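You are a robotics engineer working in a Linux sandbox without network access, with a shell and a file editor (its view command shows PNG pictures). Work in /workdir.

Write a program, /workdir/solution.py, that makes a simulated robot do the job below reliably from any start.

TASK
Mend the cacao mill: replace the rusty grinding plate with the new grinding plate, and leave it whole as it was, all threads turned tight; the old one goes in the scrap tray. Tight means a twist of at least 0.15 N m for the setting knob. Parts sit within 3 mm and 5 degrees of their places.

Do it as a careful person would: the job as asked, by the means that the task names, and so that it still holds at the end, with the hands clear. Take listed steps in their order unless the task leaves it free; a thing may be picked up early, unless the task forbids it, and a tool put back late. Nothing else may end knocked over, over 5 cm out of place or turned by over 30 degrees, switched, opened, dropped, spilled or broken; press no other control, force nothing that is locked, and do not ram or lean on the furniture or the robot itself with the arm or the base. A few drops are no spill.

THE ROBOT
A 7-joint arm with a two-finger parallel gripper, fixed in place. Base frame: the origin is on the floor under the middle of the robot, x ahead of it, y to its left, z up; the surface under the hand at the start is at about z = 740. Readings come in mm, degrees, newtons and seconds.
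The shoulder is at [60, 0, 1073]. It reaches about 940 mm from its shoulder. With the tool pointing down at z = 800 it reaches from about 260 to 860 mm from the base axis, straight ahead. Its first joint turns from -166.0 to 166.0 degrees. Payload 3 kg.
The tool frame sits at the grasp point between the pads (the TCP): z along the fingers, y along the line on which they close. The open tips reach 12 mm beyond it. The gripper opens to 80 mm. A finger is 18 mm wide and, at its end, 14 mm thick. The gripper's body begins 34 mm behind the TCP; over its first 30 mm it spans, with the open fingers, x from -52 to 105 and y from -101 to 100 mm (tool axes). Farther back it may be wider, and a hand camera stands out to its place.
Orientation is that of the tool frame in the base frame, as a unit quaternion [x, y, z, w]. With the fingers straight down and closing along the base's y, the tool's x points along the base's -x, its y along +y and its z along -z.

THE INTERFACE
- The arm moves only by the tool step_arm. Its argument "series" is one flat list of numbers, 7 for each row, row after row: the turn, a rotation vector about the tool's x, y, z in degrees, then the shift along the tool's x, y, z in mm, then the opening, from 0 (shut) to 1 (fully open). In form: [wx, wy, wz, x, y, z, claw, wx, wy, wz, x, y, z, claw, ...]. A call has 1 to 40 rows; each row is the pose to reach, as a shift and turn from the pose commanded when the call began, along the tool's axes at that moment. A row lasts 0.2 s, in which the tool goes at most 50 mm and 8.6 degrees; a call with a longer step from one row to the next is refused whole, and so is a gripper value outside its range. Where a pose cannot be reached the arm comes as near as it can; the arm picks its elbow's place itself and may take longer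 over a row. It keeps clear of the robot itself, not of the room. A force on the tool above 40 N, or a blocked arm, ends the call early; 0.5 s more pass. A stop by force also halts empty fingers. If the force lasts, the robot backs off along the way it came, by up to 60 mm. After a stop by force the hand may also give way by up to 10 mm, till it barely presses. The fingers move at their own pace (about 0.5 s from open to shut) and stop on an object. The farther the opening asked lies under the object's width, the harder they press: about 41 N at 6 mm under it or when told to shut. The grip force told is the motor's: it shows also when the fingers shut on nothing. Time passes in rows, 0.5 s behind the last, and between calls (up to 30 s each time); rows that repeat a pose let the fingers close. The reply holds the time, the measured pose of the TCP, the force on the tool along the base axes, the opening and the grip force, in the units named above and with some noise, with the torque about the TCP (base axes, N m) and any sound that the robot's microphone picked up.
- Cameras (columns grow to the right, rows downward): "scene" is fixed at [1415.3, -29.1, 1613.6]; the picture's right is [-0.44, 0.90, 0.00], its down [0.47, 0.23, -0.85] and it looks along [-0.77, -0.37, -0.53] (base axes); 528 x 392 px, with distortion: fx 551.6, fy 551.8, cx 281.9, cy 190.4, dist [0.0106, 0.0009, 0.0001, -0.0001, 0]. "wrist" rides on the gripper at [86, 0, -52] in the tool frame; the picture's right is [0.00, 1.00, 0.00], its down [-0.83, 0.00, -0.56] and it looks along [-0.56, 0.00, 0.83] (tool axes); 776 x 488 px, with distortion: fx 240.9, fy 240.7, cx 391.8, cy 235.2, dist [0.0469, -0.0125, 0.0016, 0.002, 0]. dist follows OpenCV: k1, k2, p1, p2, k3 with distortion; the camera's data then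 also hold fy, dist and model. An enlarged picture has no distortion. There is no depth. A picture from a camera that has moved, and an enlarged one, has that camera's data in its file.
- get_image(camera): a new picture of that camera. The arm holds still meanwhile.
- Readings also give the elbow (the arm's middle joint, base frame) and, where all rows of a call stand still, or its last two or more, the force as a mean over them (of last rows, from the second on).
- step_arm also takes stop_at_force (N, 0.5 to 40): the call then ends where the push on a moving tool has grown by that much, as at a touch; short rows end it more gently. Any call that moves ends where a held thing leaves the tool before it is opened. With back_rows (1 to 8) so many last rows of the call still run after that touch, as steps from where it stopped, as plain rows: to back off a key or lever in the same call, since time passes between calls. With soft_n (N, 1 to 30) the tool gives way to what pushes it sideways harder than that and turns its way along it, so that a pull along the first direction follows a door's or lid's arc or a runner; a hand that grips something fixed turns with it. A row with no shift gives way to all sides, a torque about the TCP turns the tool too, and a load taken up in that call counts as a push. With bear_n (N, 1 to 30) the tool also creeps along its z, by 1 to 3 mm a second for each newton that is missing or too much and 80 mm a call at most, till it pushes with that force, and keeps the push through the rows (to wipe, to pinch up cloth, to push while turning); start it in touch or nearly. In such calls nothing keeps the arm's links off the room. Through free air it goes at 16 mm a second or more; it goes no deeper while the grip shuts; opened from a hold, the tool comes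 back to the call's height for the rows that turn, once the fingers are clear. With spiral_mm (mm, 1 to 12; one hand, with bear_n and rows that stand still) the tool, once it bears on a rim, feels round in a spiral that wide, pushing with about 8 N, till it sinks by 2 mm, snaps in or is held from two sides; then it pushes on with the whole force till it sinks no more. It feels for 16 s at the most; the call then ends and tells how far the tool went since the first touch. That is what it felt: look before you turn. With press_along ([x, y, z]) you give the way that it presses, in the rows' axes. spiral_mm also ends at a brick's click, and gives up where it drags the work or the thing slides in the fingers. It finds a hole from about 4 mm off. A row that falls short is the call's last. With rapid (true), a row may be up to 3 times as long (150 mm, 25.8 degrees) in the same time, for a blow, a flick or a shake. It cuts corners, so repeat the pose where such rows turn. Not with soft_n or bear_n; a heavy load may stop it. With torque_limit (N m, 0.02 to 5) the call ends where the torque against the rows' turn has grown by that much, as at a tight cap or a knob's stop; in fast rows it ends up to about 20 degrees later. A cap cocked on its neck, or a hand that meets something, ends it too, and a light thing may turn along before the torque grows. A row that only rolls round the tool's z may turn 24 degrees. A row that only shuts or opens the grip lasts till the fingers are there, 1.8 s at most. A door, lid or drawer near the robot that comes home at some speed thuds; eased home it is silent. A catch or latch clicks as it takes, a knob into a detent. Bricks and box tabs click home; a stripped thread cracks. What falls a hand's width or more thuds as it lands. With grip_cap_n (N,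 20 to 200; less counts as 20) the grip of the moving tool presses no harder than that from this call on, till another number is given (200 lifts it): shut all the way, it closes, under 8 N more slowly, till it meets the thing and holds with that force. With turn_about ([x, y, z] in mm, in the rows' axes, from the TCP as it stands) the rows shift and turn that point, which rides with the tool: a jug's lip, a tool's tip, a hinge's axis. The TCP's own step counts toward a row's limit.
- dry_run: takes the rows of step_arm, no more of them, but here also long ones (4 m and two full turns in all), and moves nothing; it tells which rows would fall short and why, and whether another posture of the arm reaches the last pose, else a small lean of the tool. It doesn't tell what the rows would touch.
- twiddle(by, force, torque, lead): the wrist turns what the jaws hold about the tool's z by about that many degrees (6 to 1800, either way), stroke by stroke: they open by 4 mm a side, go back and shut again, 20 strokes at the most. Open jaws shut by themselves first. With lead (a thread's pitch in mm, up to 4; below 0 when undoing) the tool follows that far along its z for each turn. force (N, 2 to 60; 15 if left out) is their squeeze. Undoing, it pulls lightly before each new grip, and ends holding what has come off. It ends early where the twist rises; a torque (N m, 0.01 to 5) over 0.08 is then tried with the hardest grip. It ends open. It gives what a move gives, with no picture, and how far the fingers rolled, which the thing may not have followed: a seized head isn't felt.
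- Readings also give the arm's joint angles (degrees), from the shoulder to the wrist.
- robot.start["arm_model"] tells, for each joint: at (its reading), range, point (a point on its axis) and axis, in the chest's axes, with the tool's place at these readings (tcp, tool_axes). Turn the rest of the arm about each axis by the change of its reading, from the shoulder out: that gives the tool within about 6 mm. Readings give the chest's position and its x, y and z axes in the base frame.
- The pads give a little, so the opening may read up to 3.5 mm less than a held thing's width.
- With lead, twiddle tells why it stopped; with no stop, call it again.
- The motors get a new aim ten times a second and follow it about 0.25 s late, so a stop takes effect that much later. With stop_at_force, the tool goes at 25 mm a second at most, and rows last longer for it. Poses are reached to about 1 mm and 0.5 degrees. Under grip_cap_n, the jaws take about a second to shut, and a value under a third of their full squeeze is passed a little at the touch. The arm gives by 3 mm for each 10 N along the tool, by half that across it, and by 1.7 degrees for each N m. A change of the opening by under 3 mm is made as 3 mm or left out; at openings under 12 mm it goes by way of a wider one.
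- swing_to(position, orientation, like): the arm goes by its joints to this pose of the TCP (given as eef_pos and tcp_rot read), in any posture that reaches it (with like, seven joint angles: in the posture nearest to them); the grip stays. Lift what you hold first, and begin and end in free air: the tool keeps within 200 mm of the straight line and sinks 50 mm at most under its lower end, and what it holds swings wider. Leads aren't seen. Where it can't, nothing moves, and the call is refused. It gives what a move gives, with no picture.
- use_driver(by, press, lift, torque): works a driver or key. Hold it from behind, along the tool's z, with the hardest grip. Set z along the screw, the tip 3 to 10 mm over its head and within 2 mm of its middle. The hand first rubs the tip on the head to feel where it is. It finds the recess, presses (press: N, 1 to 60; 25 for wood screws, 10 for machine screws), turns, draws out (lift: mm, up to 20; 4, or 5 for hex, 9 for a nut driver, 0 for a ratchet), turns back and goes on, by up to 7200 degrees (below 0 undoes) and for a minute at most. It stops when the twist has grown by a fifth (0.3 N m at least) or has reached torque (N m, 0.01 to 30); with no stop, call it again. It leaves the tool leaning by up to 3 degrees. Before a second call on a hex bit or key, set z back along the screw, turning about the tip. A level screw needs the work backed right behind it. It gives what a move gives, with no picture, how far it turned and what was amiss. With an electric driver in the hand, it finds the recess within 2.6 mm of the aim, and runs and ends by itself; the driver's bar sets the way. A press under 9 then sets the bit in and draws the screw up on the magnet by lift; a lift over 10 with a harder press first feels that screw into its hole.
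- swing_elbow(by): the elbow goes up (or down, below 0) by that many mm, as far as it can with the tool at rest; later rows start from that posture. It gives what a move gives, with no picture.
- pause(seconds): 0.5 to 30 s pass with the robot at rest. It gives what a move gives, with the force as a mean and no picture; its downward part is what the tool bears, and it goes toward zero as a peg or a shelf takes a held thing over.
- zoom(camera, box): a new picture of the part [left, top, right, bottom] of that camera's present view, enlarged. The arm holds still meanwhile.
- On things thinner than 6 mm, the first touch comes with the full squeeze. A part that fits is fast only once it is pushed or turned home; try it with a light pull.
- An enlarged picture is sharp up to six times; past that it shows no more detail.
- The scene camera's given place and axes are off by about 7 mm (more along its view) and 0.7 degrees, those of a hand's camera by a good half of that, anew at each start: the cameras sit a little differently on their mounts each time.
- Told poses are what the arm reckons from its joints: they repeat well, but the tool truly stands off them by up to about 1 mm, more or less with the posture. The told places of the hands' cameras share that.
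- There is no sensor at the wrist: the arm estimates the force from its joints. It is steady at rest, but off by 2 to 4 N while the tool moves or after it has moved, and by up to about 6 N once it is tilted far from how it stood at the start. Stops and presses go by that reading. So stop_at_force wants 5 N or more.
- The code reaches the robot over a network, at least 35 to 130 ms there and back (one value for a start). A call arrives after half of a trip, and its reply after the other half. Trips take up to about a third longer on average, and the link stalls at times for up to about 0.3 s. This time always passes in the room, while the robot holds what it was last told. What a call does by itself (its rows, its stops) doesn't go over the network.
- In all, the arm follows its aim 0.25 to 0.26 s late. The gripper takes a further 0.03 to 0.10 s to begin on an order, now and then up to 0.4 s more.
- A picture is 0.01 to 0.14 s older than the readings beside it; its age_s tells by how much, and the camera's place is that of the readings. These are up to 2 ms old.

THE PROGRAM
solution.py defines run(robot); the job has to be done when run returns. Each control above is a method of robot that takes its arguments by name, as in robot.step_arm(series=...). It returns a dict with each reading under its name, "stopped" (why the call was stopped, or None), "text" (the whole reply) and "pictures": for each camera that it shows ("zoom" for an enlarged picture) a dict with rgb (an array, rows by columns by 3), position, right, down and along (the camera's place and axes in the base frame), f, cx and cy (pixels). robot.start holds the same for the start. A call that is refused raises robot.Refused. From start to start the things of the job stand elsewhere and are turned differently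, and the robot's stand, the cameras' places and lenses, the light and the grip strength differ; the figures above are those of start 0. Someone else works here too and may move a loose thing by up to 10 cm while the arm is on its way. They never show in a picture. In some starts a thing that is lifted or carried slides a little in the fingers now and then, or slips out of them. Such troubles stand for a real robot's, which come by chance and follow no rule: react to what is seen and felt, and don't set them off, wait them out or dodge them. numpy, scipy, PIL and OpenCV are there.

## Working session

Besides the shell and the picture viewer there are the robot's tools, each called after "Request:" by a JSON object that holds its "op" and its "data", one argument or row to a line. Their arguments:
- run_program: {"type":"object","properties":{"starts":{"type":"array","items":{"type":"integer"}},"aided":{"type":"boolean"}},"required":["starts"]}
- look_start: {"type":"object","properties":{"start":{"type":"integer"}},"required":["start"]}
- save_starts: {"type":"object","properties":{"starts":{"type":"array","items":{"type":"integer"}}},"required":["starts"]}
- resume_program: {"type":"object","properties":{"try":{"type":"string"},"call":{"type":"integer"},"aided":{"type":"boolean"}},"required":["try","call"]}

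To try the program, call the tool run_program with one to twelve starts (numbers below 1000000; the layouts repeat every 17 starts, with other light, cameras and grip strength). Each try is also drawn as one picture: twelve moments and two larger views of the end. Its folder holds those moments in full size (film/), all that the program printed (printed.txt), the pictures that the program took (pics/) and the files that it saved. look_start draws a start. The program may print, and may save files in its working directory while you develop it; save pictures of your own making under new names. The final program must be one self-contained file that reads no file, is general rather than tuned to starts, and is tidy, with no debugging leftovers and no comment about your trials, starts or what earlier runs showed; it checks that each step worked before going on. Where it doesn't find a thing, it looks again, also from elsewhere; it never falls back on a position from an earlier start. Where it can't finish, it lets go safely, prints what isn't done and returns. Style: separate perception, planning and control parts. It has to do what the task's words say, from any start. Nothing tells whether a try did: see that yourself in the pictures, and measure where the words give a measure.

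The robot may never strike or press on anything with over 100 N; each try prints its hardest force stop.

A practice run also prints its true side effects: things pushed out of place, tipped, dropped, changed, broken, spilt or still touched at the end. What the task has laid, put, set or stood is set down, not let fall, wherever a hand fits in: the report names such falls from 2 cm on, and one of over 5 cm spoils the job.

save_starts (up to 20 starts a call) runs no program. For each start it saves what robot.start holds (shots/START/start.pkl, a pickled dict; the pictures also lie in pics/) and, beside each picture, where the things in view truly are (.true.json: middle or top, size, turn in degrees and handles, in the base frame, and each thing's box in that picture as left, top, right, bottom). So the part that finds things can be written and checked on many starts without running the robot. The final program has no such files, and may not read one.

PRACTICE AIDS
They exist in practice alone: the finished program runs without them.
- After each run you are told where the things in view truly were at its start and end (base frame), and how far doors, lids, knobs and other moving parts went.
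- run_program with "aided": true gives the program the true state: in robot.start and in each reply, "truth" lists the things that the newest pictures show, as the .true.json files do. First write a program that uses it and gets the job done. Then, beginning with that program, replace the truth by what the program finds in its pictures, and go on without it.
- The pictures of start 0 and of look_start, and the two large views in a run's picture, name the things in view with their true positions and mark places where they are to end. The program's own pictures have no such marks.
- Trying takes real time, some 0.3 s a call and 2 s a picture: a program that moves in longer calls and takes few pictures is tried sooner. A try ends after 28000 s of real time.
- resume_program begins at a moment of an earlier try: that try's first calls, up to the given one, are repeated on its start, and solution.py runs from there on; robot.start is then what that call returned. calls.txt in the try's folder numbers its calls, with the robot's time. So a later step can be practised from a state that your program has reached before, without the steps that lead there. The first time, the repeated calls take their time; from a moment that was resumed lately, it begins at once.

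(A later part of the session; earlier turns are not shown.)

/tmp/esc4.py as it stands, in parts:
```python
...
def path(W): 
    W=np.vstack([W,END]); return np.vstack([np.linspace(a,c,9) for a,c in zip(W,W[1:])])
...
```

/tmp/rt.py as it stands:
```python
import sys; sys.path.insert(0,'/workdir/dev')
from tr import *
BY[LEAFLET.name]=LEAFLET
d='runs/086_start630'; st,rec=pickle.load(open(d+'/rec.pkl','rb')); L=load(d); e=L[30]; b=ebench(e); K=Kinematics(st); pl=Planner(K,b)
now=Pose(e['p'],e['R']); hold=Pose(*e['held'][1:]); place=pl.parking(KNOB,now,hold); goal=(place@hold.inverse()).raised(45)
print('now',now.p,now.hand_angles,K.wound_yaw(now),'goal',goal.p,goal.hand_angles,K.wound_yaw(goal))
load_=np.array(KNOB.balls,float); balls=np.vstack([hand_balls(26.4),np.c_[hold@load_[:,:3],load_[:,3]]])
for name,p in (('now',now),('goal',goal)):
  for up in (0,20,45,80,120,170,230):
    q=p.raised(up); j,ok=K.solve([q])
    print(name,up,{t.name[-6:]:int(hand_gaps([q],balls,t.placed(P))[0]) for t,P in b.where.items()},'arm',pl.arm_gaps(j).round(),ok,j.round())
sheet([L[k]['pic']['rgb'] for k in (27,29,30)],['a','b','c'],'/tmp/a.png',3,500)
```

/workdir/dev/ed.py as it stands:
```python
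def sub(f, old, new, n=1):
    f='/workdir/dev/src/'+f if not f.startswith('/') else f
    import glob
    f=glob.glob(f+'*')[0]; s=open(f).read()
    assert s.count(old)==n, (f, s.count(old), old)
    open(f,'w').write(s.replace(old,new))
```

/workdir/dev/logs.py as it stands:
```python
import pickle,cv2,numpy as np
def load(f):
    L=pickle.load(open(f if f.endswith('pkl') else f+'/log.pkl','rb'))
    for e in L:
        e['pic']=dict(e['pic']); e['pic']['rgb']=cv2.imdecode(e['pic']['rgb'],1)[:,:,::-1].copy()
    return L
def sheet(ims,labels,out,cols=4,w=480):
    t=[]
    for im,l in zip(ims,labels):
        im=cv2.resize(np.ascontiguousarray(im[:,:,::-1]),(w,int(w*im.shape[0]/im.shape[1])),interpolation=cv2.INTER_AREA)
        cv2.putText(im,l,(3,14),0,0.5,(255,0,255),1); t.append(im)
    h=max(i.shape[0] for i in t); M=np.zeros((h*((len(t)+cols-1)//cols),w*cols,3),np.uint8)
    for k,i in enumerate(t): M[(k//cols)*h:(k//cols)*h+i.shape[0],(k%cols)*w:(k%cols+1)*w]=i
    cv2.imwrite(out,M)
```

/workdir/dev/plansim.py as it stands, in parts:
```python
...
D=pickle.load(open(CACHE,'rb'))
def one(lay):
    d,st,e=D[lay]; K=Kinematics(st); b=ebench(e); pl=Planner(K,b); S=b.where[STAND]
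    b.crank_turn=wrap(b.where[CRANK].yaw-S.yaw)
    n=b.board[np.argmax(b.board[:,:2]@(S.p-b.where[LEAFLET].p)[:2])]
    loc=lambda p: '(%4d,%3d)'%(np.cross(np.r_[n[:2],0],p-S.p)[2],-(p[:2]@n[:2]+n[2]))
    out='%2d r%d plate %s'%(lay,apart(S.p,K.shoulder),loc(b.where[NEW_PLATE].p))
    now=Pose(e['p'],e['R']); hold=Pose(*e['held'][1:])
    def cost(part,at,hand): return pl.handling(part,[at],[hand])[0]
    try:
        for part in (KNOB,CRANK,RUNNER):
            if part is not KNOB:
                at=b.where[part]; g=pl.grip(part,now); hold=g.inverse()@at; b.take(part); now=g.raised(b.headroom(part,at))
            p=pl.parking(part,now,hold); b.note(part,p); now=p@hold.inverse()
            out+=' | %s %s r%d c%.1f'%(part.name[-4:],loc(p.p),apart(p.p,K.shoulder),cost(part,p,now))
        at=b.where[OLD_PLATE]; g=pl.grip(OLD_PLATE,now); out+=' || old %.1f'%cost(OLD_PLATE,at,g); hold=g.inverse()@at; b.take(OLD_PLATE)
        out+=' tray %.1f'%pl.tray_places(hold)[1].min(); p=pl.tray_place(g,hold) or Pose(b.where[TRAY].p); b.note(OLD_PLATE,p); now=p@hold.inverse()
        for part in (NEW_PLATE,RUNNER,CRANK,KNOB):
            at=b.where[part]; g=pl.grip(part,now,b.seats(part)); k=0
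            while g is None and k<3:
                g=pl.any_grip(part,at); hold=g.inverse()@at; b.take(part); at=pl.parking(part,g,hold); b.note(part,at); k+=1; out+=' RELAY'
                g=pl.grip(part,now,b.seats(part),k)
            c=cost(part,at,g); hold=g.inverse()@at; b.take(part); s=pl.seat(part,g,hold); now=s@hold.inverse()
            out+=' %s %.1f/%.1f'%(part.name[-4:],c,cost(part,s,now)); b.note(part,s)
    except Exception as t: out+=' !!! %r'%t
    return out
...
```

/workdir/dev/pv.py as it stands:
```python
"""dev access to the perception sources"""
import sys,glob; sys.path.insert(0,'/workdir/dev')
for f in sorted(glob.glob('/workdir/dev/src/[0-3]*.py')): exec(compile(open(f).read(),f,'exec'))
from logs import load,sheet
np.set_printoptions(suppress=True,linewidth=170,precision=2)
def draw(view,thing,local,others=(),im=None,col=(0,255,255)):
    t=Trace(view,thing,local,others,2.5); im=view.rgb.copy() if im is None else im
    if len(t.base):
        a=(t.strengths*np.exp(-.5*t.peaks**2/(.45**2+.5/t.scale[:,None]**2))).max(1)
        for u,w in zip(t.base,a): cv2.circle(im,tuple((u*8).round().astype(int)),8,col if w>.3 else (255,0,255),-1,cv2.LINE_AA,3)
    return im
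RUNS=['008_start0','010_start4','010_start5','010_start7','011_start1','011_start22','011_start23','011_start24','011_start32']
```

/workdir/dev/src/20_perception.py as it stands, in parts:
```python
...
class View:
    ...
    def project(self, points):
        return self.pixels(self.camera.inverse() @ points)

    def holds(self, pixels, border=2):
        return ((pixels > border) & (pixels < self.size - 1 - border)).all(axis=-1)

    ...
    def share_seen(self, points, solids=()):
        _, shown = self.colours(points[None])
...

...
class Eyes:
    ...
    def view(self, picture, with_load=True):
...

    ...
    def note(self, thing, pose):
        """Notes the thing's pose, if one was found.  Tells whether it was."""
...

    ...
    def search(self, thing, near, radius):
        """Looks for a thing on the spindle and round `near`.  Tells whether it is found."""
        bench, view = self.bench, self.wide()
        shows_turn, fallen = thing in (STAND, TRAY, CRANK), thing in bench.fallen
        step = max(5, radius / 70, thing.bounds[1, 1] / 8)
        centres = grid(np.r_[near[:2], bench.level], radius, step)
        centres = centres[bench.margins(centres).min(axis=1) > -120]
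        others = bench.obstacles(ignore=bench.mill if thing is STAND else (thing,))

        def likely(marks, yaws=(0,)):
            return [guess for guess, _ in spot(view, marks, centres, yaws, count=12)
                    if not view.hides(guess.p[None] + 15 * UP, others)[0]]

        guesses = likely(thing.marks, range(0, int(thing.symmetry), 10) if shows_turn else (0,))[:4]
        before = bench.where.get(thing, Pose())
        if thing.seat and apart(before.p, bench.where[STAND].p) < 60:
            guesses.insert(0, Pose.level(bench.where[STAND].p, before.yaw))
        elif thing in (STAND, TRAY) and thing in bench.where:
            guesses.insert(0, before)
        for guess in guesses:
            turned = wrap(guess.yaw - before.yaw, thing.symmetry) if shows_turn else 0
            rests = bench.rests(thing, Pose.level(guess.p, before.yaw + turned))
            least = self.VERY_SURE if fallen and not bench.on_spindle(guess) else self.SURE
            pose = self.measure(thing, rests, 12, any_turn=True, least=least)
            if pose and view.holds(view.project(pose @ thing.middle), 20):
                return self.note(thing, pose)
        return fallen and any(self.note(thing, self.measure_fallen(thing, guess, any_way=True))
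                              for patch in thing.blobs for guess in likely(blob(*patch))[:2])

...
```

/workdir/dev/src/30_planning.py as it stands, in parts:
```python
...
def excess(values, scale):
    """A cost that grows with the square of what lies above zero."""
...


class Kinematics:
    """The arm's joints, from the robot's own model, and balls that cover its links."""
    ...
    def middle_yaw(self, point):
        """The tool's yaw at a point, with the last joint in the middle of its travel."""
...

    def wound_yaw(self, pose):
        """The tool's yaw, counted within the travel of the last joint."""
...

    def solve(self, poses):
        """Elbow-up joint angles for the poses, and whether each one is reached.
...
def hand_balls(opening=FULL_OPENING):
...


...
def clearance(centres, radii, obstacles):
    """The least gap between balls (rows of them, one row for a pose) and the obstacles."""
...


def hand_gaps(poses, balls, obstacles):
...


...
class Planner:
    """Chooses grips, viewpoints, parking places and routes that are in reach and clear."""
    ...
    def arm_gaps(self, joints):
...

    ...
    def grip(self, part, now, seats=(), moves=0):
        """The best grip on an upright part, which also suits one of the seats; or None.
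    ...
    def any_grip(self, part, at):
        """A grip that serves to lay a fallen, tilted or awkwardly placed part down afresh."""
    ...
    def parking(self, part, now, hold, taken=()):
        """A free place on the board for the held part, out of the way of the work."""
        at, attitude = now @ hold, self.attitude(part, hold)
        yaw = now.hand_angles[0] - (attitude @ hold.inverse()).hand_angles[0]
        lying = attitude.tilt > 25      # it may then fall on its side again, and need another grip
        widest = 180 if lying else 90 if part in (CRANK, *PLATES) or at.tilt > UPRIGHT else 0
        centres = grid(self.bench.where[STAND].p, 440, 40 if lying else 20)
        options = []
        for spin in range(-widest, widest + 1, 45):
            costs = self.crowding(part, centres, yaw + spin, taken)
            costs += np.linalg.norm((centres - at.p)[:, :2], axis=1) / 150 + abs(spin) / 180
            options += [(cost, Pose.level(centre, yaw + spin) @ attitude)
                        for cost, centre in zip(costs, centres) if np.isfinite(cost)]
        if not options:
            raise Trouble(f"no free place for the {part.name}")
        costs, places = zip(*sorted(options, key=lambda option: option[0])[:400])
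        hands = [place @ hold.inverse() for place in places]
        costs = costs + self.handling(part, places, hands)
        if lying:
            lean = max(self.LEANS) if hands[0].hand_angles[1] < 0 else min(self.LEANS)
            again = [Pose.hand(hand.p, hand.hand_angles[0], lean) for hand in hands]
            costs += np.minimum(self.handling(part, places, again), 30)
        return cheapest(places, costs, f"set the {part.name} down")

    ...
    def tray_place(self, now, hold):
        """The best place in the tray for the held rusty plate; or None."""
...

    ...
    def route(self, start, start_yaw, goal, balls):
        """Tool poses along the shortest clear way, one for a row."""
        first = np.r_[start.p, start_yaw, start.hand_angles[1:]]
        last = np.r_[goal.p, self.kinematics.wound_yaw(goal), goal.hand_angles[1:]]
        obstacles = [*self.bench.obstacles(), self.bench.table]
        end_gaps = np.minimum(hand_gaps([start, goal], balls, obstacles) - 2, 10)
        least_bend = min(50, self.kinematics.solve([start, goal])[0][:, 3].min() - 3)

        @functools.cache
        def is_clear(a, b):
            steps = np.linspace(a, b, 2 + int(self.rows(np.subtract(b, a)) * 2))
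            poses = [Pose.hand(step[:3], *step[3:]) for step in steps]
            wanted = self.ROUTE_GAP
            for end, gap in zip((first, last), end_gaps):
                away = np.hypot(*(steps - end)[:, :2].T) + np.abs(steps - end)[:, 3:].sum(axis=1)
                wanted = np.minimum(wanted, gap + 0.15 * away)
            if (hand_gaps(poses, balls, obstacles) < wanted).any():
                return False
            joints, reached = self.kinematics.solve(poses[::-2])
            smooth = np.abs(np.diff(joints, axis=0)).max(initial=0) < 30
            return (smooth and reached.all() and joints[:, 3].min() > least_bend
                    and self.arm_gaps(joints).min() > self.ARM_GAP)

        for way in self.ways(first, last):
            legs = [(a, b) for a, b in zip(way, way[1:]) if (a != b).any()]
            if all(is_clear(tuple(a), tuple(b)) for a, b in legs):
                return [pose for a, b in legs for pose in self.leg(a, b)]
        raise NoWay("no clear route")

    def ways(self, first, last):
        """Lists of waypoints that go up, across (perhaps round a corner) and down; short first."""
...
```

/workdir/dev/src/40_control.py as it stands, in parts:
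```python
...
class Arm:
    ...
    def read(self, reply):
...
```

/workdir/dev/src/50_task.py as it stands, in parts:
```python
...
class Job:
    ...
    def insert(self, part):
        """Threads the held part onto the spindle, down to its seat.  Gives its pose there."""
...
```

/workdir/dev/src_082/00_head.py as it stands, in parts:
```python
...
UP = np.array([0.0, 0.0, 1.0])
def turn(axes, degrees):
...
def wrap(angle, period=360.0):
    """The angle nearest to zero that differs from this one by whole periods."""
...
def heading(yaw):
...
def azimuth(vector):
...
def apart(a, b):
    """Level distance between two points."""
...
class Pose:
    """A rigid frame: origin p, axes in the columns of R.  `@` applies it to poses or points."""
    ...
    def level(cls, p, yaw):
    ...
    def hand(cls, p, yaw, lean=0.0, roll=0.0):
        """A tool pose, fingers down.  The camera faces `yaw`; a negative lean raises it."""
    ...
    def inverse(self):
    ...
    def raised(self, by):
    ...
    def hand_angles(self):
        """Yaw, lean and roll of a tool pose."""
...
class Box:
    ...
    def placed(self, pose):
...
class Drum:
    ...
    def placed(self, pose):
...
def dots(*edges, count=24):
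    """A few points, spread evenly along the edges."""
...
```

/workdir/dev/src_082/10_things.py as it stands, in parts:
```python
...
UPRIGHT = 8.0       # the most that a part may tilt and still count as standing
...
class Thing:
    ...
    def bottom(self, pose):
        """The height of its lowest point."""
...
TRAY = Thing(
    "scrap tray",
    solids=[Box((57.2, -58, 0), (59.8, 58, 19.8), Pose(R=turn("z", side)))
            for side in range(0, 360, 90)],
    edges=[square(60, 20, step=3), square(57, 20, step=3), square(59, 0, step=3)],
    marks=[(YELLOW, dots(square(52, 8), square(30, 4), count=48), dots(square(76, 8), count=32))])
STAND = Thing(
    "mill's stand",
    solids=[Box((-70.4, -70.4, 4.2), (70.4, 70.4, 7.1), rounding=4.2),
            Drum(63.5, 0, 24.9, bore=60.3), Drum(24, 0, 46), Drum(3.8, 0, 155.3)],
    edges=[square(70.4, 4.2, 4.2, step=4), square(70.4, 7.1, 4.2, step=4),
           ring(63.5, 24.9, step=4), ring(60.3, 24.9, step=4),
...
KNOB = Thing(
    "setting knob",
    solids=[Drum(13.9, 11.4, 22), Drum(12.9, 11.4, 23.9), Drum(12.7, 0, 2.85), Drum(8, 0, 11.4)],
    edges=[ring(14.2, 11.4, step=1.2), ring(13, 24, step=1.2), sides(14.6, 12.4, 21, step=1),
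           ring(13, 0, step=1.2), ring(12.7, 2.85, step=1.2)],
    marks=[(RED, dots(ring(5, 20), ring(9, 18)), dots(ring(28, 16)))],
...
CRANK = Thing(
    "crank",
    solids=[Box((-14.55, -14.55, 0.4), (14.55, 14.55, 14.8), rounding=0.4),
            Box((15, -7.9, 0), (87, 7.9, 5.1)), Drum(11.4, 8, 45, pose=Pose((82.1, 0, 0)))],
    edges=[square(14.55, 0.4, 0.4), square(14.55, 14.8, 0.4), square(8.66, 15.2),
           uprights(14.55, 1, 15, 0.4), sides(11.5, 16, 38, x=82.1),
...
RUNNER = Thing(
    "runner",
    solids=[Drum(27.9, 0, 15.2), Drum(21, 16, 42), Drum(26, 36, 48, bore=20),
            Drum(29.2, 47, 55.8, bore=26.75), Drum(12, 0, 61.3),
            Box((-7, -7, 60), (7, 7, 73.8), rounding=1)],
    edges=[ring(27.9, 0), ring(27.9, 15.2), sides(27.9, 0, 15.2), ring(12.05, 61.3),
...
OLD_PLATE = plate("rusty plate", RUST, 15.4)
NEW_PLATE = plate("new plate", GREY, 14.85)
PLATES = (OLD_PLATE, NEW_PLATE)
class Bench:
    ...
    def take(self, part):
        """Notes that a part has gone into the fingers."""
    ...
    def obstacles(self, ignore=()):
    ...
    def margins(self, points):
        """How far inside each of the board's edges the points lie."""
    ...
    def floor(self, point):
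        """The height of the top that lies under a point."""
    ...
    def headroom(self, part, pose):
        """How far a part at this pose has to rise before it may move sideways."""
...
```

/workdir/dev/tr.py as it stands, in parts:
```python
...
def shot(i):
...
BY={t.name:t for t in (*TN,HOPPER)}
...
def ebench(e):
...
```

View /tmp/a.png

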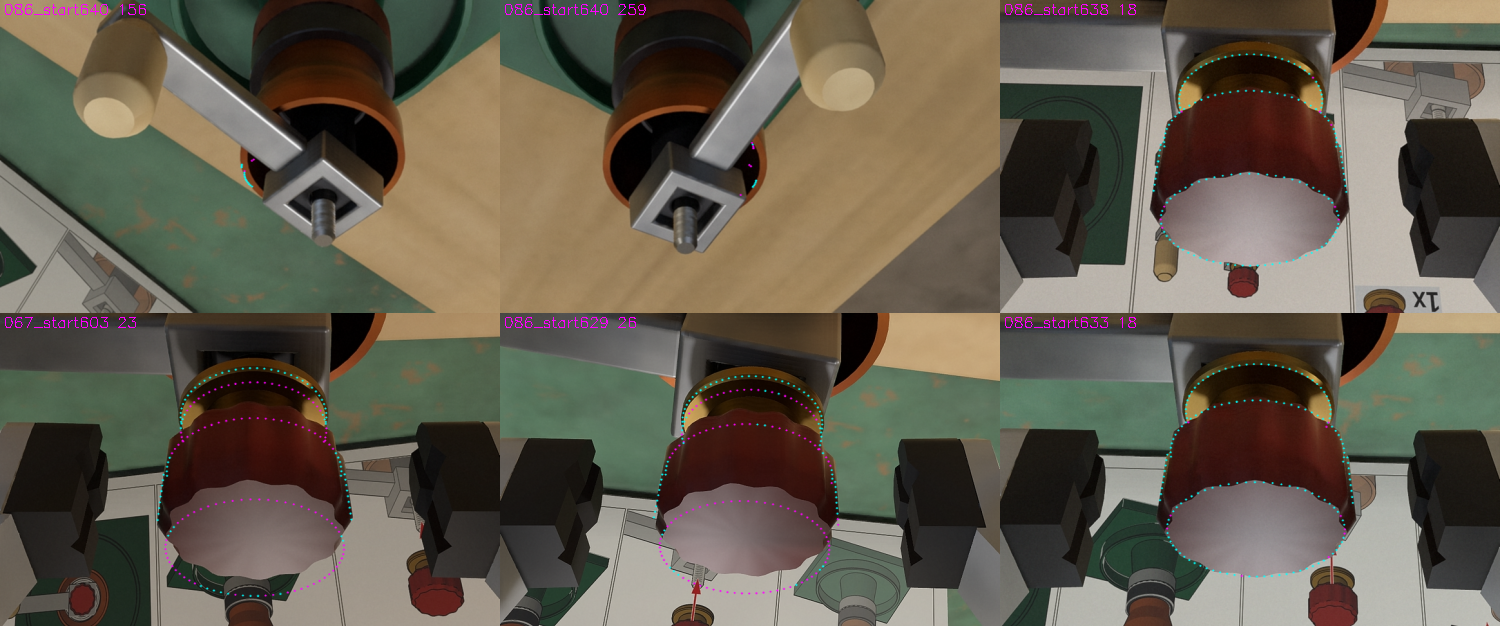

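```bash
cd /workdir; cat > dev/fallsim.py <<'E'
"""parts fallen at random spots round the mill: can the planner fetch them and lay them down again?"""
from plansim import *
import time,collections
def balls_for(opening,part=None,hold=None):
    balls=hand_balls(opening)
    if part: l=np.array(part.balls,float); balls=np.vstack([balls,np.c_[hold@l[:,:3],l[:,3]]])
    return balls
def case(a):
    lay,name,seed=a; part=BY[name]; r=np.random.default_rng([lay,seed])
    d,st,e=D[lay]; K=Kinematics(st); b=ebench(e); pl=Planner(K,b); S=b.where[STAND]; b.crank_turn=wrap(b.where[CRANK].yaw-S.yaw)
    now=Pose(e['p'],e['R']); hold=Pose(*e['held'][1:])
    for p in (KNOB,CRANK,RUNNER,OLD_PLATE):
        if p is not KNOB:
            at=b.where[p]; g=pl.grip(p,now); hold=g.inverse()@at; b.take(p); now=g.raised(b.headroom(p,at))
        if p is part: break
        pk=pl.parking(p,now,hold); b.note(p,pk); now=pk@hold.inverse()
    goal=(pl.tray_place(now,hold) or Pose(b.where[TRAY].p)) if part is OLD_PLATE else pl.parking(part,now,hold)
    for _ in range(999):
        c=S.p+r.uniform(0.1,1)*(goal.p-S.p)+r.normal(0,45 if part is KNOB else 25,3); c[2]=b.level
        tilt={KNOB:r.choice([0,90,90,180,180])}.get(part,0)
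        at=Pose(c,turn('ZY',(r.uniform(0,360),tilt))); at=at.raised(b.floor(c)-part.bottom(at))
        if b.margins(c).min()>10 and clearance((at@part.corners)[None]+1*UP,0,b.obstacles())[0]>0.5 and apart(c,S.p)>80: break
    b.note(part,at); b.fallen.add(part); tag='%d %s %d at %s tilt %d'%(lay,name,seed,(at.p-S.p).round(),tilt); t0=time.time()
    stage='grip'
    try:
        for k in range(4):
            stage='grip'; g=pl.any_grip(part,at); above=g.raised(b.headroom(part,at))
            stage='route in'; pl.route(now,K.wound_yaw(now),above,balls_for(part.opening-10))
            hold=g.inverse()@at; b.take(part); now=above
            stage='parking'; at=(pl.tray_place(now,hold) if part is OLD_PLATE else None) or pl.parking(part,now,hold); goal=(at@hold.inverse()).raised(b.headroom(part,at))
            stage='route out'; pl.route(now,K.wound_yaw(now),goal,balls_for(part.width,part,hold)); now=goal
            if at.tilt<25: break
            lie=Pose(at.p,turn('ZY',(azimuth(at.R[:,2]),90 if at.tilt<135 else 180))) if at.tilt>40 else Pose.level(at.p,0)
            at=lie.raised(b.level-part.bottom(lie)); b.note(part,at); b.fallen.add(part)
            if at.tilt<1: break
        else: return 'loop',tag,time.time()-t0
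    except Trouble as t: return stage+'%d'%k,tag,time.time()-t0
    return 'ok',tag,time.time()-t0
if __name__=='__main__':
    name={'k':KNOB,'c':CRANK,'r':RUNNER,'o':OLD_PLATE}[sys.argv[1]].name
    R=Pool(2).map(case,[(l,name,s) for l in sorted(D) for s in range(int(sys.argv[2]))],1)
    print(name,collections.Counter(r[0] for r in R),'max time %.0f'%max(r[2] for r in R))
    for r in R:
        if r[0]!='ok': print('  ',r[0],r[1],'%.0fs'%r[2])
E
cd dev; time python fallsim.py k 10
```

```text
setting knob Counter({'ok': 144, 'grip0': 16, 'route in0': 7, 'loop': 3}) max time 9
   route in0 1 setting knob 1 at [24. 96. 24.] tilt 180 2s
   grip0 1 setting knob 3 at [  7. 103.  24.] tilt 180 1s
   route in0 1 setting knob 6 at [ 55. 136.  24.] tilt 180 2s
   grip0 1 setting knob 7 at [59. 90. 14.] tilt 90 0s
   grip0 1 setting knob 8 at [-98. 145.  14.] tilt 90 0s
   grip0 2 setting knob 0 at [-90.  45.  14.] tilt 90 0s
   grip0 2 setting knob 7 at [-109.  -19.   14.] tilt 90 0s
   route in0 3 setting knob 4 at [ 25. 277.  14.] tilt 90 3s
   grip0 3 setting knob 5 at [ 33. 102.  14.] tilt 90 0s
   route in0 3 setting knob 7 at [-83. 136.   0.] tilt 0 2s
   grip0 4 setting knob 2 at [ 99. 113.  14.] tilt 90 0s
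   grip0 4 setting knob 3 at [-31. 121.  14.] tilt 90 0s
   grip0 5 setting knob 3 at [-109.  -41.   14.] tilt 90 0s
   loop 6 setting knob 0 at [ 127. -197.   14.] tilt 90 3s
   route in0 6 setting knob 1 at [ 93. -49.  24.] tilt 180 6s
   grip0 6 setting knob 3 at [144. -26.  24.] tilt 180 1s
   loop 6 setting knob 5 at [ 59. -86.  24.] tilt 180 3s
   loop 6 setting knob 6 at [ 103. -116.   14.] tilt 90 3s
   grip0 8 setting knob 5 at [-114.   28.   14.] tilt 90 0s
   route in0 9 setting knob 8 at [-113.  -52.   24.] tilt 180 7s
   grip0 11 setting knob 7 at [-92.  68.  14.] tilt 90 0s
   route in0 12 setting knob 1 at [  32. -152.   14.] tilt 90 9s
   grip0 13 setting knob 9 at [69. 88. 14.] tilt 90 0s
   grip0 14 setting knob 1 at [177.  55.  14.] tilt 90 0s
   grip0 16 setting knob 1 at [  6. 128.  14.] tilt 90 0s
   grip0 16 setting knob 3 at [-3. 91. 25.] tilt 90 0s
real	2m33.637s
user	4m54.210s
sys	0m5.642s
```

```bash
cd /workdir; python - <<'E'
import sys; sys.path.insert(0,'/workdir/dev')
from ed import sub
sub('30','''        for way in self.ways(first, last):
            legs''','''        def sidestep(end):
            """The waypoint at or beside an end of the route that has the most room over it."""
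            steps = [end + np.r_[60 * heading(yaw), 0, 0, 0] for yaw in range(0, 360, 45)]
            steps = [end] + [step for step in steps if is_clear(tuple(end), tuple(step))]
            room = [hand_gaps([Pose.hand(step[:3] + rise * UP, *step[3:])
                               for rise in range(20, 240, 20)], balls, obstacles).min()
                    for step in steps]
            return steps[np.minimum(room, 2 * self.ROUTE_GAP).argmax()]

        def candidates():
            yield from self.ways(first, last)
            for way in self.ways(sidestep(first), sidestep(last)):
                yield [first, *way, last]

        for way in candidates():
            legs''')
sub('20','''            if pose and view.holds(view.project(pose @ thing.middle), 20):
                return''','''            if (pose and view.holds(view.project(pose @ thing.middle), 20)
                    and view.share_seen(pose @ dots(*thing.edges), others) > 0.25):
                return''')
E
cat >> /tmp/rt.py <<'E'
r=pl.route(now,K.wound_yaw(now),goal,balls); print(len(r),[p.p.round() for p in r[::3]], hand_gaps(r,balls,b.obstacles()).round())
E
python /tmp/rt.py | tail -3; cd dev; python - <<'E'
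from fallsim import *
C=[(1,1),(1,6),(3,4),(3,7),(6,1),(9,8),(12,1)]
for r in Pool(2).map(case,[(l,KNOB.name,s) for l,s in C],1): print(r)
E
```

```text
goal 230 {' stand': 208, ' plate': 375, 'crank': 210, 'eaflet': 253, 'runner': 219, 'p tray': 465} arm [224.] [ True] [[  2.  33.  -5.  79. -33.  73. -74.]]
35 [array([743., 204., 819.]), array([707., 239., 819.]), array([704., 243., 843.]), array([704., 243., 915.]), array([705., 236., 939.]), array([717., 164., 939.]), array([729.,  85., 939.]), array([742.,   7., 939.]), array([755., -72., 939.]), array([ 763., -124.,  939.]), array([ 763., -124.,  891.]), array([ 763., -124.,  825.])] [ 14.  23.  39.  51.  56.  54.  53.  52.  53.  62.  63.  64.  59.  45.  33.  30.  36.  33.  33.  38.  43.  46.  59.  78.  97. 118. 134. 139. 136. 127. 116. 107. 103.
 102.  98.]
('route in0', '1 setting knob 1 at [24. 96. 24.] tilt 180', 4.456393241882324)
('ok', '1 setting knob 6 at [ 55. 136.  24.] tilt 180', 4.83490252494812)
('route in0', '3 setting knob 4 at [ 25. 277.  14.] tilt 90', 3.9642739295959473)
('route in0', '3 setting knob 7 at [-83. 136.   0.] tilt 0', 2.129469394683838)
('route in0', '6 setting knob 1 at [ 93. -49.  24.] tilt 180', 9.008819580078125)
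('ok', '9 setting knob 8 at [-113.  -52.   24.] tilt 180', 10.96443223953247)
('ok', '12 setting knob 1 at [  32. -152.   14.] tilt 90', 9.550610065460205)
```

```bash
cd /workdir/dev; cat > /tmp/dbg.py <<'E'
import sys; sys.path.insert(0,'/workdir/dev')
from fallsim import *
import fallsim
orig=Planner.route
def route(s,start,yaw,goal,balls):
    try: return orig(s,start,yaw,goal,balls)
    except NoWay:
        K=s.kinematics; print('start',start.p,start.hand_angles,yaw,'goal',goal.p,goal.hand_angles,K.wound_yaw(goal))
        for nm,p in (('start',start),('goal',goal)):
            for up in (0,45,120,230):
                q=p.raised(up); j,ok=K.solve([q]); print('  ',nm,up,{t.name[-6:]:int(hand_gaps([q],balls,t.placed(P))[0]) for t,P in s.bench.where.items()},'arm',s.arm_gaps(j).round(),ok,j.round())
        raise
Planner.route=route
for l,s in [(1,1),(3,4),(3,7),(6,1)]: print(case((l,KNOB.name,s)))
E
python /tmp/dbg.py
```

```text
start [784.  95. 974.] [-142.   -0.    0.] 217.81221253433372 goal [804. 193. 814.] [112. -35.   0.] 111.79100147663188
   start 0 {' stand': 55, ' plate': 224, 'crank': 60, 'eaflet': 259, 'runner': 72, 'p tray': 270, 'g knob': 195} arm [159.] [False] [[   7.   38.    1.   77.   -1.   64. -209.]]
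   start 45 {' stand': 99, ' plate': 263, 'crank': 97, 'eaflet': 280, 'runner': 116, 'p tray': 304, 'g knob': 238} arm [202.] [False] [[   7.   36.    1.   74.   -1.   70. -209.]]
   start 120 {' stand': 173, ' plate': 332, 'crank': 166, 'eaflet': 314, 'runner': 191, 'p tray': 365, 'g knob': 310} arm [239.] [False] [[   7.   35.    1.   64.   -1.   80. -209.]]
   start 230 {' stand': 282, ' plate': 436, 'crank': 273, 'eaflet': 373, 'runner': 300, 'p tray': 462, 'g knob': 418} arm [148.] [False] [[   7.   51.    0.   20.   -0.  108. -209.]]
   goal 0 {' stand': 30, ' plate': 81, 'crank': 2, 'eaflet': 166, 'runner': 46, 'p tray': 71, 'g knob': 26} arm [29.] [ True] [[ 27.  62. -10.  64. -31.  60. -72.]]
   goal 45 {' stand': 70, ' plate': 121, 'crank': -2, 'eaflet': 187, 'runner': 47, 'p tray': 109, 'g knob': 70} arm [48.] [ True] [[ 27.  57.  -9.  66. -32.  62. -73.]]
   goal 120 {' stand': 76, ' plate': 188, 'crank': 0, 'eaflet': 221, 'runner': 73, 'p tray': 178, 'g knob': 144} arm [104.] [ True] [[ 27.  51.  -8.  66. -32.  67. -77.]]
   goal 230 {' stand': 146, ' plate': 284, 'crank': 110, 'eaflet': 271, 'runner': 161, 'p tray': 282, 'g knob': 254} arm [188.] [ True] [[ 26.  46.  -6.  59. -31.  78. -83.]]
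('route in0', '1 setting knob 1 at [24. 96. 24.] tilt 180', 4.296452045440674)
start [794. 133. 973.] [-140.    0.   -0.] 220.2403685963865 goal [813. 388. 814.] [-104.  -40.    0.] -103.64533921165646
   start 0 {' stand': 55, ' plate': 223, 'crank': 63, 'eaflet': 175, 'runner': 71, 'p tray': 284, 'g knob': 291} arm [157.] [False] [[  10.   42.    1.   71.   -1.   67. -209.]]
   start 45 {' stand': 98, ' plate': 263, 'crank': 107, 'eaflet': 196, 'runner': 116, 'p tray': 316, 'g knob': 321} arm [200.] [False] [[  10.   40.    1.   67.   -1.   73. -209.]]
   start 120 {' stand': 172, ' plate': 332, 'crank': 172, 'eaflet': 233, 'runner': 190, 'p tray': 375, 'g knob': 378} arm [273.] [False] [[  10.   40.    1.   56.   -0.   84. -209.]]
   start 230 {' stand': 282, ' plate': 437, 'crank': 276, 'eaflet': 307, 'runner': 300, 'p tray': 470, 'g knob': 471} arm [355.] [False] [[  10.   58.    0.   10.   -0.  112. -209.]]
   goal 0 {' stand': 96, ' plate': 271, 'crank': 137, 'eaflet': 243, 'runner': 130, 'p tray': 324, 'g knob': 27} arm [75.] [ True] [[16. 70. 13. 55. 34. 38. 98.]]
   goal 45 {' stand': 128, ' plate': 286, 'crank': 141, 'eaflet': 263, 'runner': 135, 'p tray': 342, 'g knob': 68} arm [95.] [ True] [[ 16.  64.  13.  59.  35.  40. 100.]]
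   goal 120 {' stand': 168, ' plate': 323, 'crank': 155, 'eaflet': 298, 'runner': 161, 'p tray': 379, 'g knob': 142} arm [137.] [ True] [[ 17.  56.  11.  61.  34.  44. 103.]]
   goal 230 {' stand': 225, ' plate': 395, 'crank': 219, 'eaflet': 349, 'runner': 232, 'p tray': 442, 'g knob': 251} arm [213.] [ True] [[ 18.  50.   8.  57.  32.  53. 110.]]
('route in0', '3 setting knob 4 at [ 25. 277.  14.] tilt 90', 2.4891111850738525)
start [794. 133. 973.] [-140.    0.   -0.] 220.2403685963865 goal [711. 267. 819.] [-4.  0.  0.] -3.894505153591979
   start 0 {' stand': 55, ' plate': 223, 'crank': 63, 'eaflet': 175, 'runner': 71, 'p tray': 284, 'g knob': 216} arm [157.] [False] [[  10.   42.    1.   71.   -1.   67. -209.]]
   start 45 {' stand': 98, ' plate': 263, 'crank': 107, 'eaflet': 196, 'runner': 116, 'p tray': 316, 'g knob': 255} arm [200.] [False] [[  10.   40.    1.   67.   -1.   73. -209.]]
   start 120 {' stand': 172, ' plate': 332, 'crank': 172, 'eaflet': 233, 'runner': 190, 'p tray': 375, 'g knob': 324} arm [273.] [False] [[  10.   40.    1.   56.   -0.   84. -209.]]
   start 230 {' stand': 282, ' plate': 437, 'crank': 276, 'eaflet': 307, 'runner': 300, 'p tray': 470, 'g knob': 429} arm [355.] [False] [[  10.   58.    0.   10.   -0.  112. -209.]]
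   goal 0 {' stand': 69, ' plate': 147, 'crank': 57, 'eaflet': 263, 'runner': 52, 'p tray': 197, 'g knob': 30} arm [102.] [ True] [[22. 46.  0. 89.  0. 46. 26.]]
   goal 45 {' stand': 78, ' plate': 178, 'crank': 66, 'eaflet': 285, 'runner': 66, 'p tray': 221, 'g knob': 74} arm [127.] [ True] [[22. 41.  0. 89.  0. 50. 26.]]
   goal 120 {' stand': 108, ' plate': 239, 'crank': 103, 'eaflet': 320, 'runner': 115, 'p tray': 273, 'g knob': 148} arm [182.] [ True] [[22. 35.  0. 88.  0. 57. 26.]]
   goal 230 {' stand': 181, ' plate': 325, 'crank': 180, 'eaflet': 371, 'runner': 192, 'p tray': 354, 'g knob': 258} arm [273.] [ True] [[22. 29.  0. 81.  0. 70. 26.]]
('route in0', '3 setting knob 7 at [-83. 136.   0.] tilt 0', 1.8777780532836914)
start [699. 409. 972.] [172.  -0.   0.] 172.43302397649546 goal [792. 356. 813.] [-88. -45.   0.] -88.00533343779774
   start 0 {' stand': 54, ' plate': 293, 'crank': 62, 'eaflet': 264, 'runner': 70, 'p tray': 272, 'g knob': 200} arm [156.] [ True] [[  33.   45.   -0.   66.   -0.   69. -140.]]
   start 45 {' stand': 97, ' plate': 325, 'crank': 97, 'eaflet': 285, 'runner': 115, 'p tray': 305, 'g knob': 242} arm [182.] [ True] [[  33.   44.   -0.   62.   -0.   75. -140.]]
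   start 120 {' stand': 172, ' plate': 383, 'crank': 165, 'eaflet': 321, 'runner': 189, 'p tray': 366, 'g knob': 314} arm [175.] [ True] [[  33.   45.   -0.   48.   -0.   87. -140.]]
   start 230 {' stand': 281, ' plate': 477, 'crank': 271, 'eaflet': 380, 'runner': 299, 'p tray': 462, 'g knob': 421} arm [100.] [False] [[  33.   59.   -0.    8.   -0.  112. -140.]]
   goal 0 {' stand': 29, ' plate': 288, 'crank': 58, 'eaflet': 170, 'runner': 45, 'p tray': 286, 'g knob': 26} arm [51.] [ True] [[11. 68. 14. 57. 41. 51. 78.]]
   goal 45 {' stand': 69, ' plate': 303, 'crank': 52, 'eaflet': 191, 'runner': 44, 'p tray': 301, 'g knob': 70} arm [68.] [ True] [[11. 62. 13. 61. 41. 53. 80.]]
   goal 120 {' stand': 73, ' plate': 340, 'crank': 66, 'eaflet': 227, 'runner': 71, 'p tray': 332, 'g knob': 144} arm [97.] [ True] [[12. 55. 11. 63. 42. 57. 84.]]
   goal 230 {' stand': 145, ' plate': 409, 'crank': 150, 'eaflet': 278, 'runner': 159, 'p tray': 395, 'g knob': 254} arm [158.] [ True] [[13. 48.  9. 59. 40. 65. 91.]]
('route in0', '6 setting knob 1 at [ 93. -49.  24.] tilt 180', 5.869518041610718)
```

```bash
cd /workdir; python - <<'E'
import sys; sys.path.insert(0,'/workdir/dev')
from tr import *
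s,T=shot(0); K=Kinematics(s); print(K.low,K.high)
E
for d in runs/086* runs/085* runs/069* runs/068*; do echo "$d $(grep 'twiddle -360' $d/trace.txt | tail -1 | sed 's/.*\] \[/[/') $(grep -A6 'come off' $d/trace.txt | grep ' at ' | head -1 | sed 's/.* q //') | on: $(grep 'twiddle 360' $d/trace.txt | tail -1 | sed 's/.*\] \[/[/')"; done
```

```text
[-164.  -99. -164.    6. -164.  -33. -209.] [164.  99. 164. 174. 164. 179. 119.]
runs/086_start629 [ -57.   40.   22.   84.  -16.   59. -192.]  | on: [ -49.   40.   10.   84.   -8.   57. -124.]
runs/086_start630 [ -18.   47.   36.   79.  -29.   63. -196.]  | on: 
runs/086_start632 [ -13.   50.   36.   72.  -29.   66. -197.]  | on: [  -6.   48.   23.   74.  -19.   62. -115.]
runs/086_start633 [ -14.   50.   36.   73.  -29.   66. -196.]  | on: [  -6.   47.   23.   74.  -19.   62. -114.]
runs/086_start634 [  43.   65.   30.   42.  -27.   78. -192.]  | on: [  46.   65.   22.   42.  -20.   76. -115.]
runs/086_start638 [ -14.   50.   35.   73.  -29.   66. -196.]  | on: [  -5.   48.   22.   73.  -18.   62. -111.]
runs/086_start640 [ -43.   62.   17.   43.  -16.   76. -186.]  | on: 
runs/086_start641 [  56.   54.   54.   80.  -45.   68. -189.]  | on: [ 76.  43.  24.  82. -19.  58.  14.]
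runs/086_start642 [ -57.   41.   21.   83.  -16.   59. -192.]  | on: [ -46.   40.    8.   84.   -6.   56. -111.]
runs/086_start643 [ -21.   43.   37.   86.  -28.   61. -195.]  | on: [ -12.   40.   25.   88.  -18.   57. -120.]
runs/086_start644 [ -43.   62.   17.   44.  -15.   76. -186.]  | on: [ -40.   62.   10.   45.   -9.   74. -124.]
runs/086_start645 [  -9.   56.   30.   58.  -26.   72. -190.]  | on: [ 6. 53.  3. 61. -2. 66. -8.]
runs/085_start643 [ -21.   43.   37.   86.  -28.   61. -195.] [   2.   62.   33.   67.  -34.   60. -180.] gap 109 | on: [12. 37. -5. 88.  4. 55. 41.]
runs/085_start644 [ -43.   62.   17.   43.  -15.   76. -185.] [ -50.   35.   18.  111.  -17.   37. -175.] gap 85 | on: [-30.  62. -14.  45.  13.  74.  57.]
runs/069_start600 [  43.   66.   30.   40.  -27.   79. -193.] [  37.   48.   32.   94.  -32.   48. -173.] gap 106 | on: [55. 61.  1. 45. -1. 73. 56.]
runs/069_start611 [  -9.   56.   30.   58.  -26.   71. -190.] [   1.   60.   29.   70.  -29.   58. -174.] gap 111 | on: [10. 53. -4. 61.  3. 66. 29.]
runs/069_start614 [   5.   39.   33.   91.  -24.   58. -126.] [  18.   44.   31.  100.  -31.   45. -109.] gap 103 | on: [28. 35.  5. 92. -4. 53. 32.]
runs/068_start600 [  44.   66.   30.   39.  -28.   79. -193.] [  38.   48.   31.   94.  -31.   48. -174.] gap 106 | on: 
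runs/068_start603 [  41.   39.   49.  100.  -34.   57. -120.] [  79.   50.   21.   85.  -22.   49. -115.] gap 95 | on: [ 64.  31.  20. 101. -13.  50.  45.]
runs/068_start610 [ -43.   62.   17.   43.  -15.   76. -186.] [ -50.   35.   18.  111.  -17.   36. -175.] gap 86 | on: [-30.  62. -14.  46.  13.  74.  56.]
runs/068_start613 [ -18.   47.   36.   79.  -28.   63. -196.] [   0.   54.   33.   84.  -34.   53. -174.] gap 91 | on: [12. 42. -6. 81.  4. 58. 40.]
```

```bash
cd /workdir; python - <<'E'
s=open('dev/plansim.py').read()
s=s.replace("""    def cost(part,at,hand)""","""    now=unwound(K,now)
    def cost(part,at,hand)""").replace("def one(lay):","""def unwound(K,now):
    off=wrap(now.hand_angles[0]-K.middle_yaw(now.p)); return Pose.hand(now.p,K.middle_yaw(now.p)+np.clip(off,-90,90))
def one(lay):""").replace("""out='%2d r%d plate %s'%(lay,apart(S.p,K.shoulder),loc(b.where[NEW_PLATE].p))""","""out='%2d r%d P%s T%s'%(lay,apart(S.p,K.shoulder),loc(b.where[NEW_PLATE].p),loc(b.where[TRAY].p))""")
open('dev/plansim.py','w').write(s)
s=open('dev/fallsim.py').read()
s=s.replace("now=Pose(e['p'],e['R']); hold=Pose(*e['held'][1:])","now=unwound(K,Pose(e['p'],e['R'])); hold=Pose(*e['held'][1:])")
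open('dev/fallsim.py','w').write(s)
import sys; sys.path.insert(0,'/workdir/dev')
from ed import sub
sub('30','''        widest = 180 if lying else 90 if part in (CRANK, *PLATES) or at.tilt > UPRIGHT else 0
''','''        widest = 180 if lying else 0 if part is RUNNER and at.tilt <= UPRIGHT else 90
''')
E
python dev/plansim.py; python - <<'E'
import sys; sys.path.insert(0,'/workdir/dev')
from ed import sub
sub('30','''        costs = excess(70 - gap, 25) + excess(50 - edge, 20) + excess(reach - 765, 14)
''','''        costs = excess(70 - gap, 25) + excess(50 - edge, 20) + excess(reach - 765, 14)
        if part is KNOB:    # it rolls far if it is dropped
            costs += excess(140 - edge, 35)
''')
E
echo; python dev/plansim.py
```

```text
 0 r717 P( 135,293) T( 280,164) | knob (-119, 63) r740 c0.5 | rank ( 100, 64) r551 c0.9 | nner ( -39, 63) r669 c0.5 || old 0.7 tray 5.2 late 1.1/0.6 nner 0.5/0.5 rank 0.9/0.5 knob 0.5/0.5
 1 r727 P(  90,346) T( 281,164) | knob (-159,201) r724 c0.5 | rank (-279,180) r764 c0.5 | nner (-220,260) r673 c0.5 || old 0.7 tray inf RELAY late 1.7/0.9 nner 0.5/0.5 rank 0.5/0.5 knob 0.5/0.5
 2 r692 P( 136,148) T( 279,159) | knob (-155,214) r689 c0.5 | rank (-226,143) r622 c0.5 | nner (-296,243) r731 c0.5 || old 0.6 tray 5.5 late 1.8/0.7 nner 0.5/0.5 rank 0.5/0.5 knob 0.5/0.5
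 3 r744 P( 145,209) T( 279,164) | knob ( -56, 62) r725 c0.5 | rank (  84, 62) r598 c0.8 | nner (  14, 48) r655 c0.5 || old 0.7 tray 5.3 late 1.5/0.7 nner 0.5/0.5 rank 0.8/0.5 knob 0.5/0.5
 4 r744 P( 149,176) T( 212,322) | knob ( -28, 62) r700 c0.5 | rank ( 113, 62) r573 c0.6 | nner ( 325,161) r477 c0.8 || old 0.7 tray 5.9 late 1.8/0.7 nner 0.8/0.5 rank 0.6/0.5 knob 0.5/0.5
 5 r798 P( 162,337) T( 279,167) | knob ( 139, 67) r604 c0.6 | rank ( -40, 48) r755 c0.7 | nner ( 139,147) r649 c0.5 || old 0.7 tray 5.2 RELAY late 1.1/0.7 nner 0.5/0.6 rank 0.7/1.9 knob 0.5/2.4
 6 r758 P( 250,291) T( 279,167) | knob (-155,250) r767 c0.5 | rank ( 141,264) r684 c0.9 | nner (-240,278) r782 c0.7 || old 0.7 tray 6.0 late 2.1/0.7 nner 0.7/0.5 rank 0.9/0.5 knob 0.5/0.5
 7 r730 P( 258,276) T( 280,164) | knob (-169,175) r745 c0.5 | rank (-212, 76) r672 c0.6 | nner (-311,119) r758 c0.5 || old 0.7 tray 5.3 RELAY late 1.1/0.8 nner 0.5/0.5 rank 0.6/0.5 knob 0.5/0.5
 8 r657 P( 209,304) T( 279,164) | knob (-155,133) r715 c0.5 | rank ( -85, 62) r615 c0.8 | nner (-240, 77) r751 c0.8 || old 0.6 tray 5.2 late 0.6/0.7 nner 0.8/0.5 rank 0.8/0.5 knob 0.5/0.5
 9 r744 P( 234,288) T( 280,164) | knob ( 113, 62) r573 c0.5 | rank ( -84, 62) r752 c0.8 | nner ( 141,147) r597 c0.5 || old 0.7 tray 5.3 late 0.8/0.7 nner 0.5/0.5 rank 0.8/0.5 knob 0.6/0.5
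10 r724 P( 130,138) T( 164,252) | knob (-160,144) r757 c0.5 | rank (-100, 64) r657 c0.6 | nner (-240, 84) r765 c0.5 || old 0.7 tray 5.1 late 2.3/0.9 nner 0.5/0.5 rank 0.6/0.5 knob 0.5/0.5
11 r795 P( 235,304) T( 280,164) | knob ( 139, 63) r601 c0.6 | rank ( 139,143) r648 c0.9 | nner (  59, 63) r669 c0.5 || old 0.7 tray 5.2 late 1.4/0.7 nner 0.5/0.6 rank 0.9/1.6 knob 0.5/1.9
12 r724 P( 156,228) T( 280,163) | knob ( 113, 62) r547 c0.7 | rank ( -56, 62) r690 c2.0 | nner (-141, 90) r778 c2.1 || old 0.7 tray 5.2 late 2.1/0.7 nner 2.1/0.5 rank 2.0/0.5 knob 0.8/0.5
13 r718 P( 167,164) T( 190,317) | knob (-120, 64) r741 c0.5 | rank (  59, 63) r585 c1.0 | nner ( 320,183) r500 c0.6 || old 0.7 tray 5.3 late 1.9/0.8 nner 0.6/0.5 rank 1.0/0.5 knob 0.5/0.5
14 r705 P( 121,336) T( 279,165) | knob (-113, 62) r733 c0.5 | rank (  84, 62) r556 c0.8 | nner ( -14, 48) r637 c0.5 || old 0.7 tray 4.8 RELAY late 1.2/0.7 nner 0.5/0.5 rank 1.0/0.5 knob 0.5/0.5
15 r796 P( 134,225) T( 280,167) | knob ( 140, 66) r601 c0.6 | rank ( -39, 45) r750 c0.7 | nner ( 220, 47) r524 c1.9 || old 0.7 tray 5.3 late 1.7/0.7 nner 1.1/0.8 rank 0.7/1.7 knob 0.5/2.1
16 r774 P( 153,292) T( 279,164) | knob ( 141, 62) r576 c0.6 | rank ( -56, 62) r747 c0.9 | nner ( 141,147) r629 c0.5 || old 0.7 tray 4.8 late 1.7/0.8 nner 0.5/0.8 rank 0.9/0.6 knob 0.5/0.6

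 0 r717 P( 135,293) T( 280,164) | knob ( 140,104) r546 c1.1 | rank (-119, 63) r740 c0.5 | nner (  60, 64) r584 c0.5 || old 0.7 tray 5.2 late 1.1/0.6 nner 0.5/0.5 rank 0.5/0.5 knob 0.8/0.5
 1 r727 P(  90,346) T( 281,164) | knob (-159,161) r764 c0.5 | rank (-240,260) r677 c0.5 | nner (-299,179) r769 c0.5 || old 0.7 tray inf RELAY late 1.7/0.9 nner 0.5/0.5 rank 0.5/0.5 knob 0.5/0.5
 2 r692 P( 136,148) T( 279,159) | knob (-169,172) r646 c0.5 | rank (-282,200) r687 c0.5 | nner (-155, 73) r547 c0.5 || old 0.6 tray 5.5 late 1.8/0.7 nner 0.5/0.5 rank 0.5/0.5 knob 0.5/0.5
 3 r744 P( 145,209) T( 279,164) | knob ( 141, 90) r564 c0.8 | rank ( -84, 62) r752 c0.8 | nner (  70, 48) r604 c0.5 || old 0.7 tray 5.3 late 1.5/0.7 nner 0.5/0.5 rank 0.8/0.5 knob 0.6/0.5
 4 r744 P( 149,176) T( 212,322) | knob ( 268,189) r534 c0.9 | rank ( 113, 62) r573 c0.6 | nner ( 311, 90) r432 c1.7 || old 0.7 tray 5.9 late 1.8/0.7 nner 0.7/0.6 rank 0.6/0.5 knob 0.9/0.5
 5 r798 P( 162,337) T( 279,167) | knob ( 159,127) r621 c1.2 | rank ( -40, 48) r755 c0.7 | nner ( 119, 67) r621 c0.7 || old 0.7 tray 5.2 RELAY late 1.8/1.0 nner 0.5/0.9 rank 0.7/1.9 knob 0.5/2.4
 6 r758 P( 250,291) T( 279,167) | knob (-141,236) r774 c0.6 | rank ( 141,264) r684 c0.9 | nner (-212,278) r767 c0.5 || old 0.7 tray 6.0 late 2.1/0.7 nner 0.5/0.5 rank 0.9/0.5 knob 0.6/0.5
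 7 r730 P( 258,276) T( 280,164) | knob (-169,175) r745 c0.5 | rank (-212, 76) r672 c0.6 | nner (-311,119) r758 c0.5 || old 0.7 tray 5.3 RELAY late 1.1/0.8 nner 0.5/0.5 rank 0.6/0.5 knob 0.5/0.5
 8 r657 P( 209,304) T( 279,164) | knob (-169,148) r735 c0.5 | rank (-113, 63) r638 c0.5 | nner (-240, 77) r751 c0.8 || old 0.6 tray 5.2 late 0.6/0.7 nner 0.8/0.5 rank 0.5/0.5 knob 0.5/0.5
 9 r744 P( 234,288) T( 280,164) | knob ( 141,119) r580 c1.1 | rank ( -84, 62) r752 c0.8 | nner (  84, 62) r598 c0.5 || old 0.7 tray 5.3 late 0.8/0.7 nner 0.5/0.5 rank 0.8/0.5 knob 1.1/0.5
10 r724 P( 130,138) T( 164,252) | knob (-160,144) r757 c0.5 | rank (-100, 64) r657 c0.6 | nner (-240, 84) r765 c0.5 || old 0.7 tray 5.1 late 2.3/0.9 nner 0.5/0.5 rank 0.6/0.5 knob 0.5/0.5
11 r795 P( 235,304) T( 280,164) | knob ( 139,123) r635 c2.0 | rank ( -40, 44) r750 c0.7 | nner ( 179, 63) r568 c1.2 || old 0.7 tray 5.2 late 1.4/0.7 nner 0.7/0.8 rank 0.7/1.6 knob 1.7/1.9
12 r724 P( 156,228) T( 280,163) | knob ( 141,119) r563 c1.2 | rank ( -56, 62) r690 c2.0 | nner (-141, 90) r778 c2.1 || old 0.7 tray 5.2 late 2.1/0.7 nner 2.1/0.5 rank 2.0/0.5 knob 1.1/0.5
13 r718 P( 167,164) T( 190,317) | knob ( 280,203) r537 c0.9 | rank (-120, 64) r741 c0.5 | nner ( 320,103) r430 c1.8 || old 0.7 tray 5.3 late 1.1/0.7 nner 0.6/0.5 rank 0.5/0.5 knob 0.9/0.5
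14 r705 P( 121,336) T( 279,165) | knob ( 141,118) r541 c1.6 | rank (-113, 62) r733 c0.5 | nner (  84, 62) r556 c0.5 || old 0.7 tray 4.8 RELAY late 1.2/0.7 nner 0.5/0.5 rank 0.5/0.5 knob 1.2/0.5
15 r796 P( 134,225) T( 280,167) | knob ( 140,106) r624 c1.4 | rank ( -39, 45) r750 c0.7 | nner ( 180, 47) r557 c1.4 || old 0.7 tray 5.3 late 1.7/0.7 nner 0.7/0.8 rank 0.7/1.7 knob 0.5/2.1
16 r774 P( 153,292) T( 279,164) | knob ( 141,119) r611 c1.4 | rank ( -56, 62) r747 c0.9 | nner (  99, 48) r604 c0.5 || old 0.7 tray 4.8 late 1.7/0.8 nner 0.5/0.8 rank 0.9/0.6 knob 1.1/0.6
```

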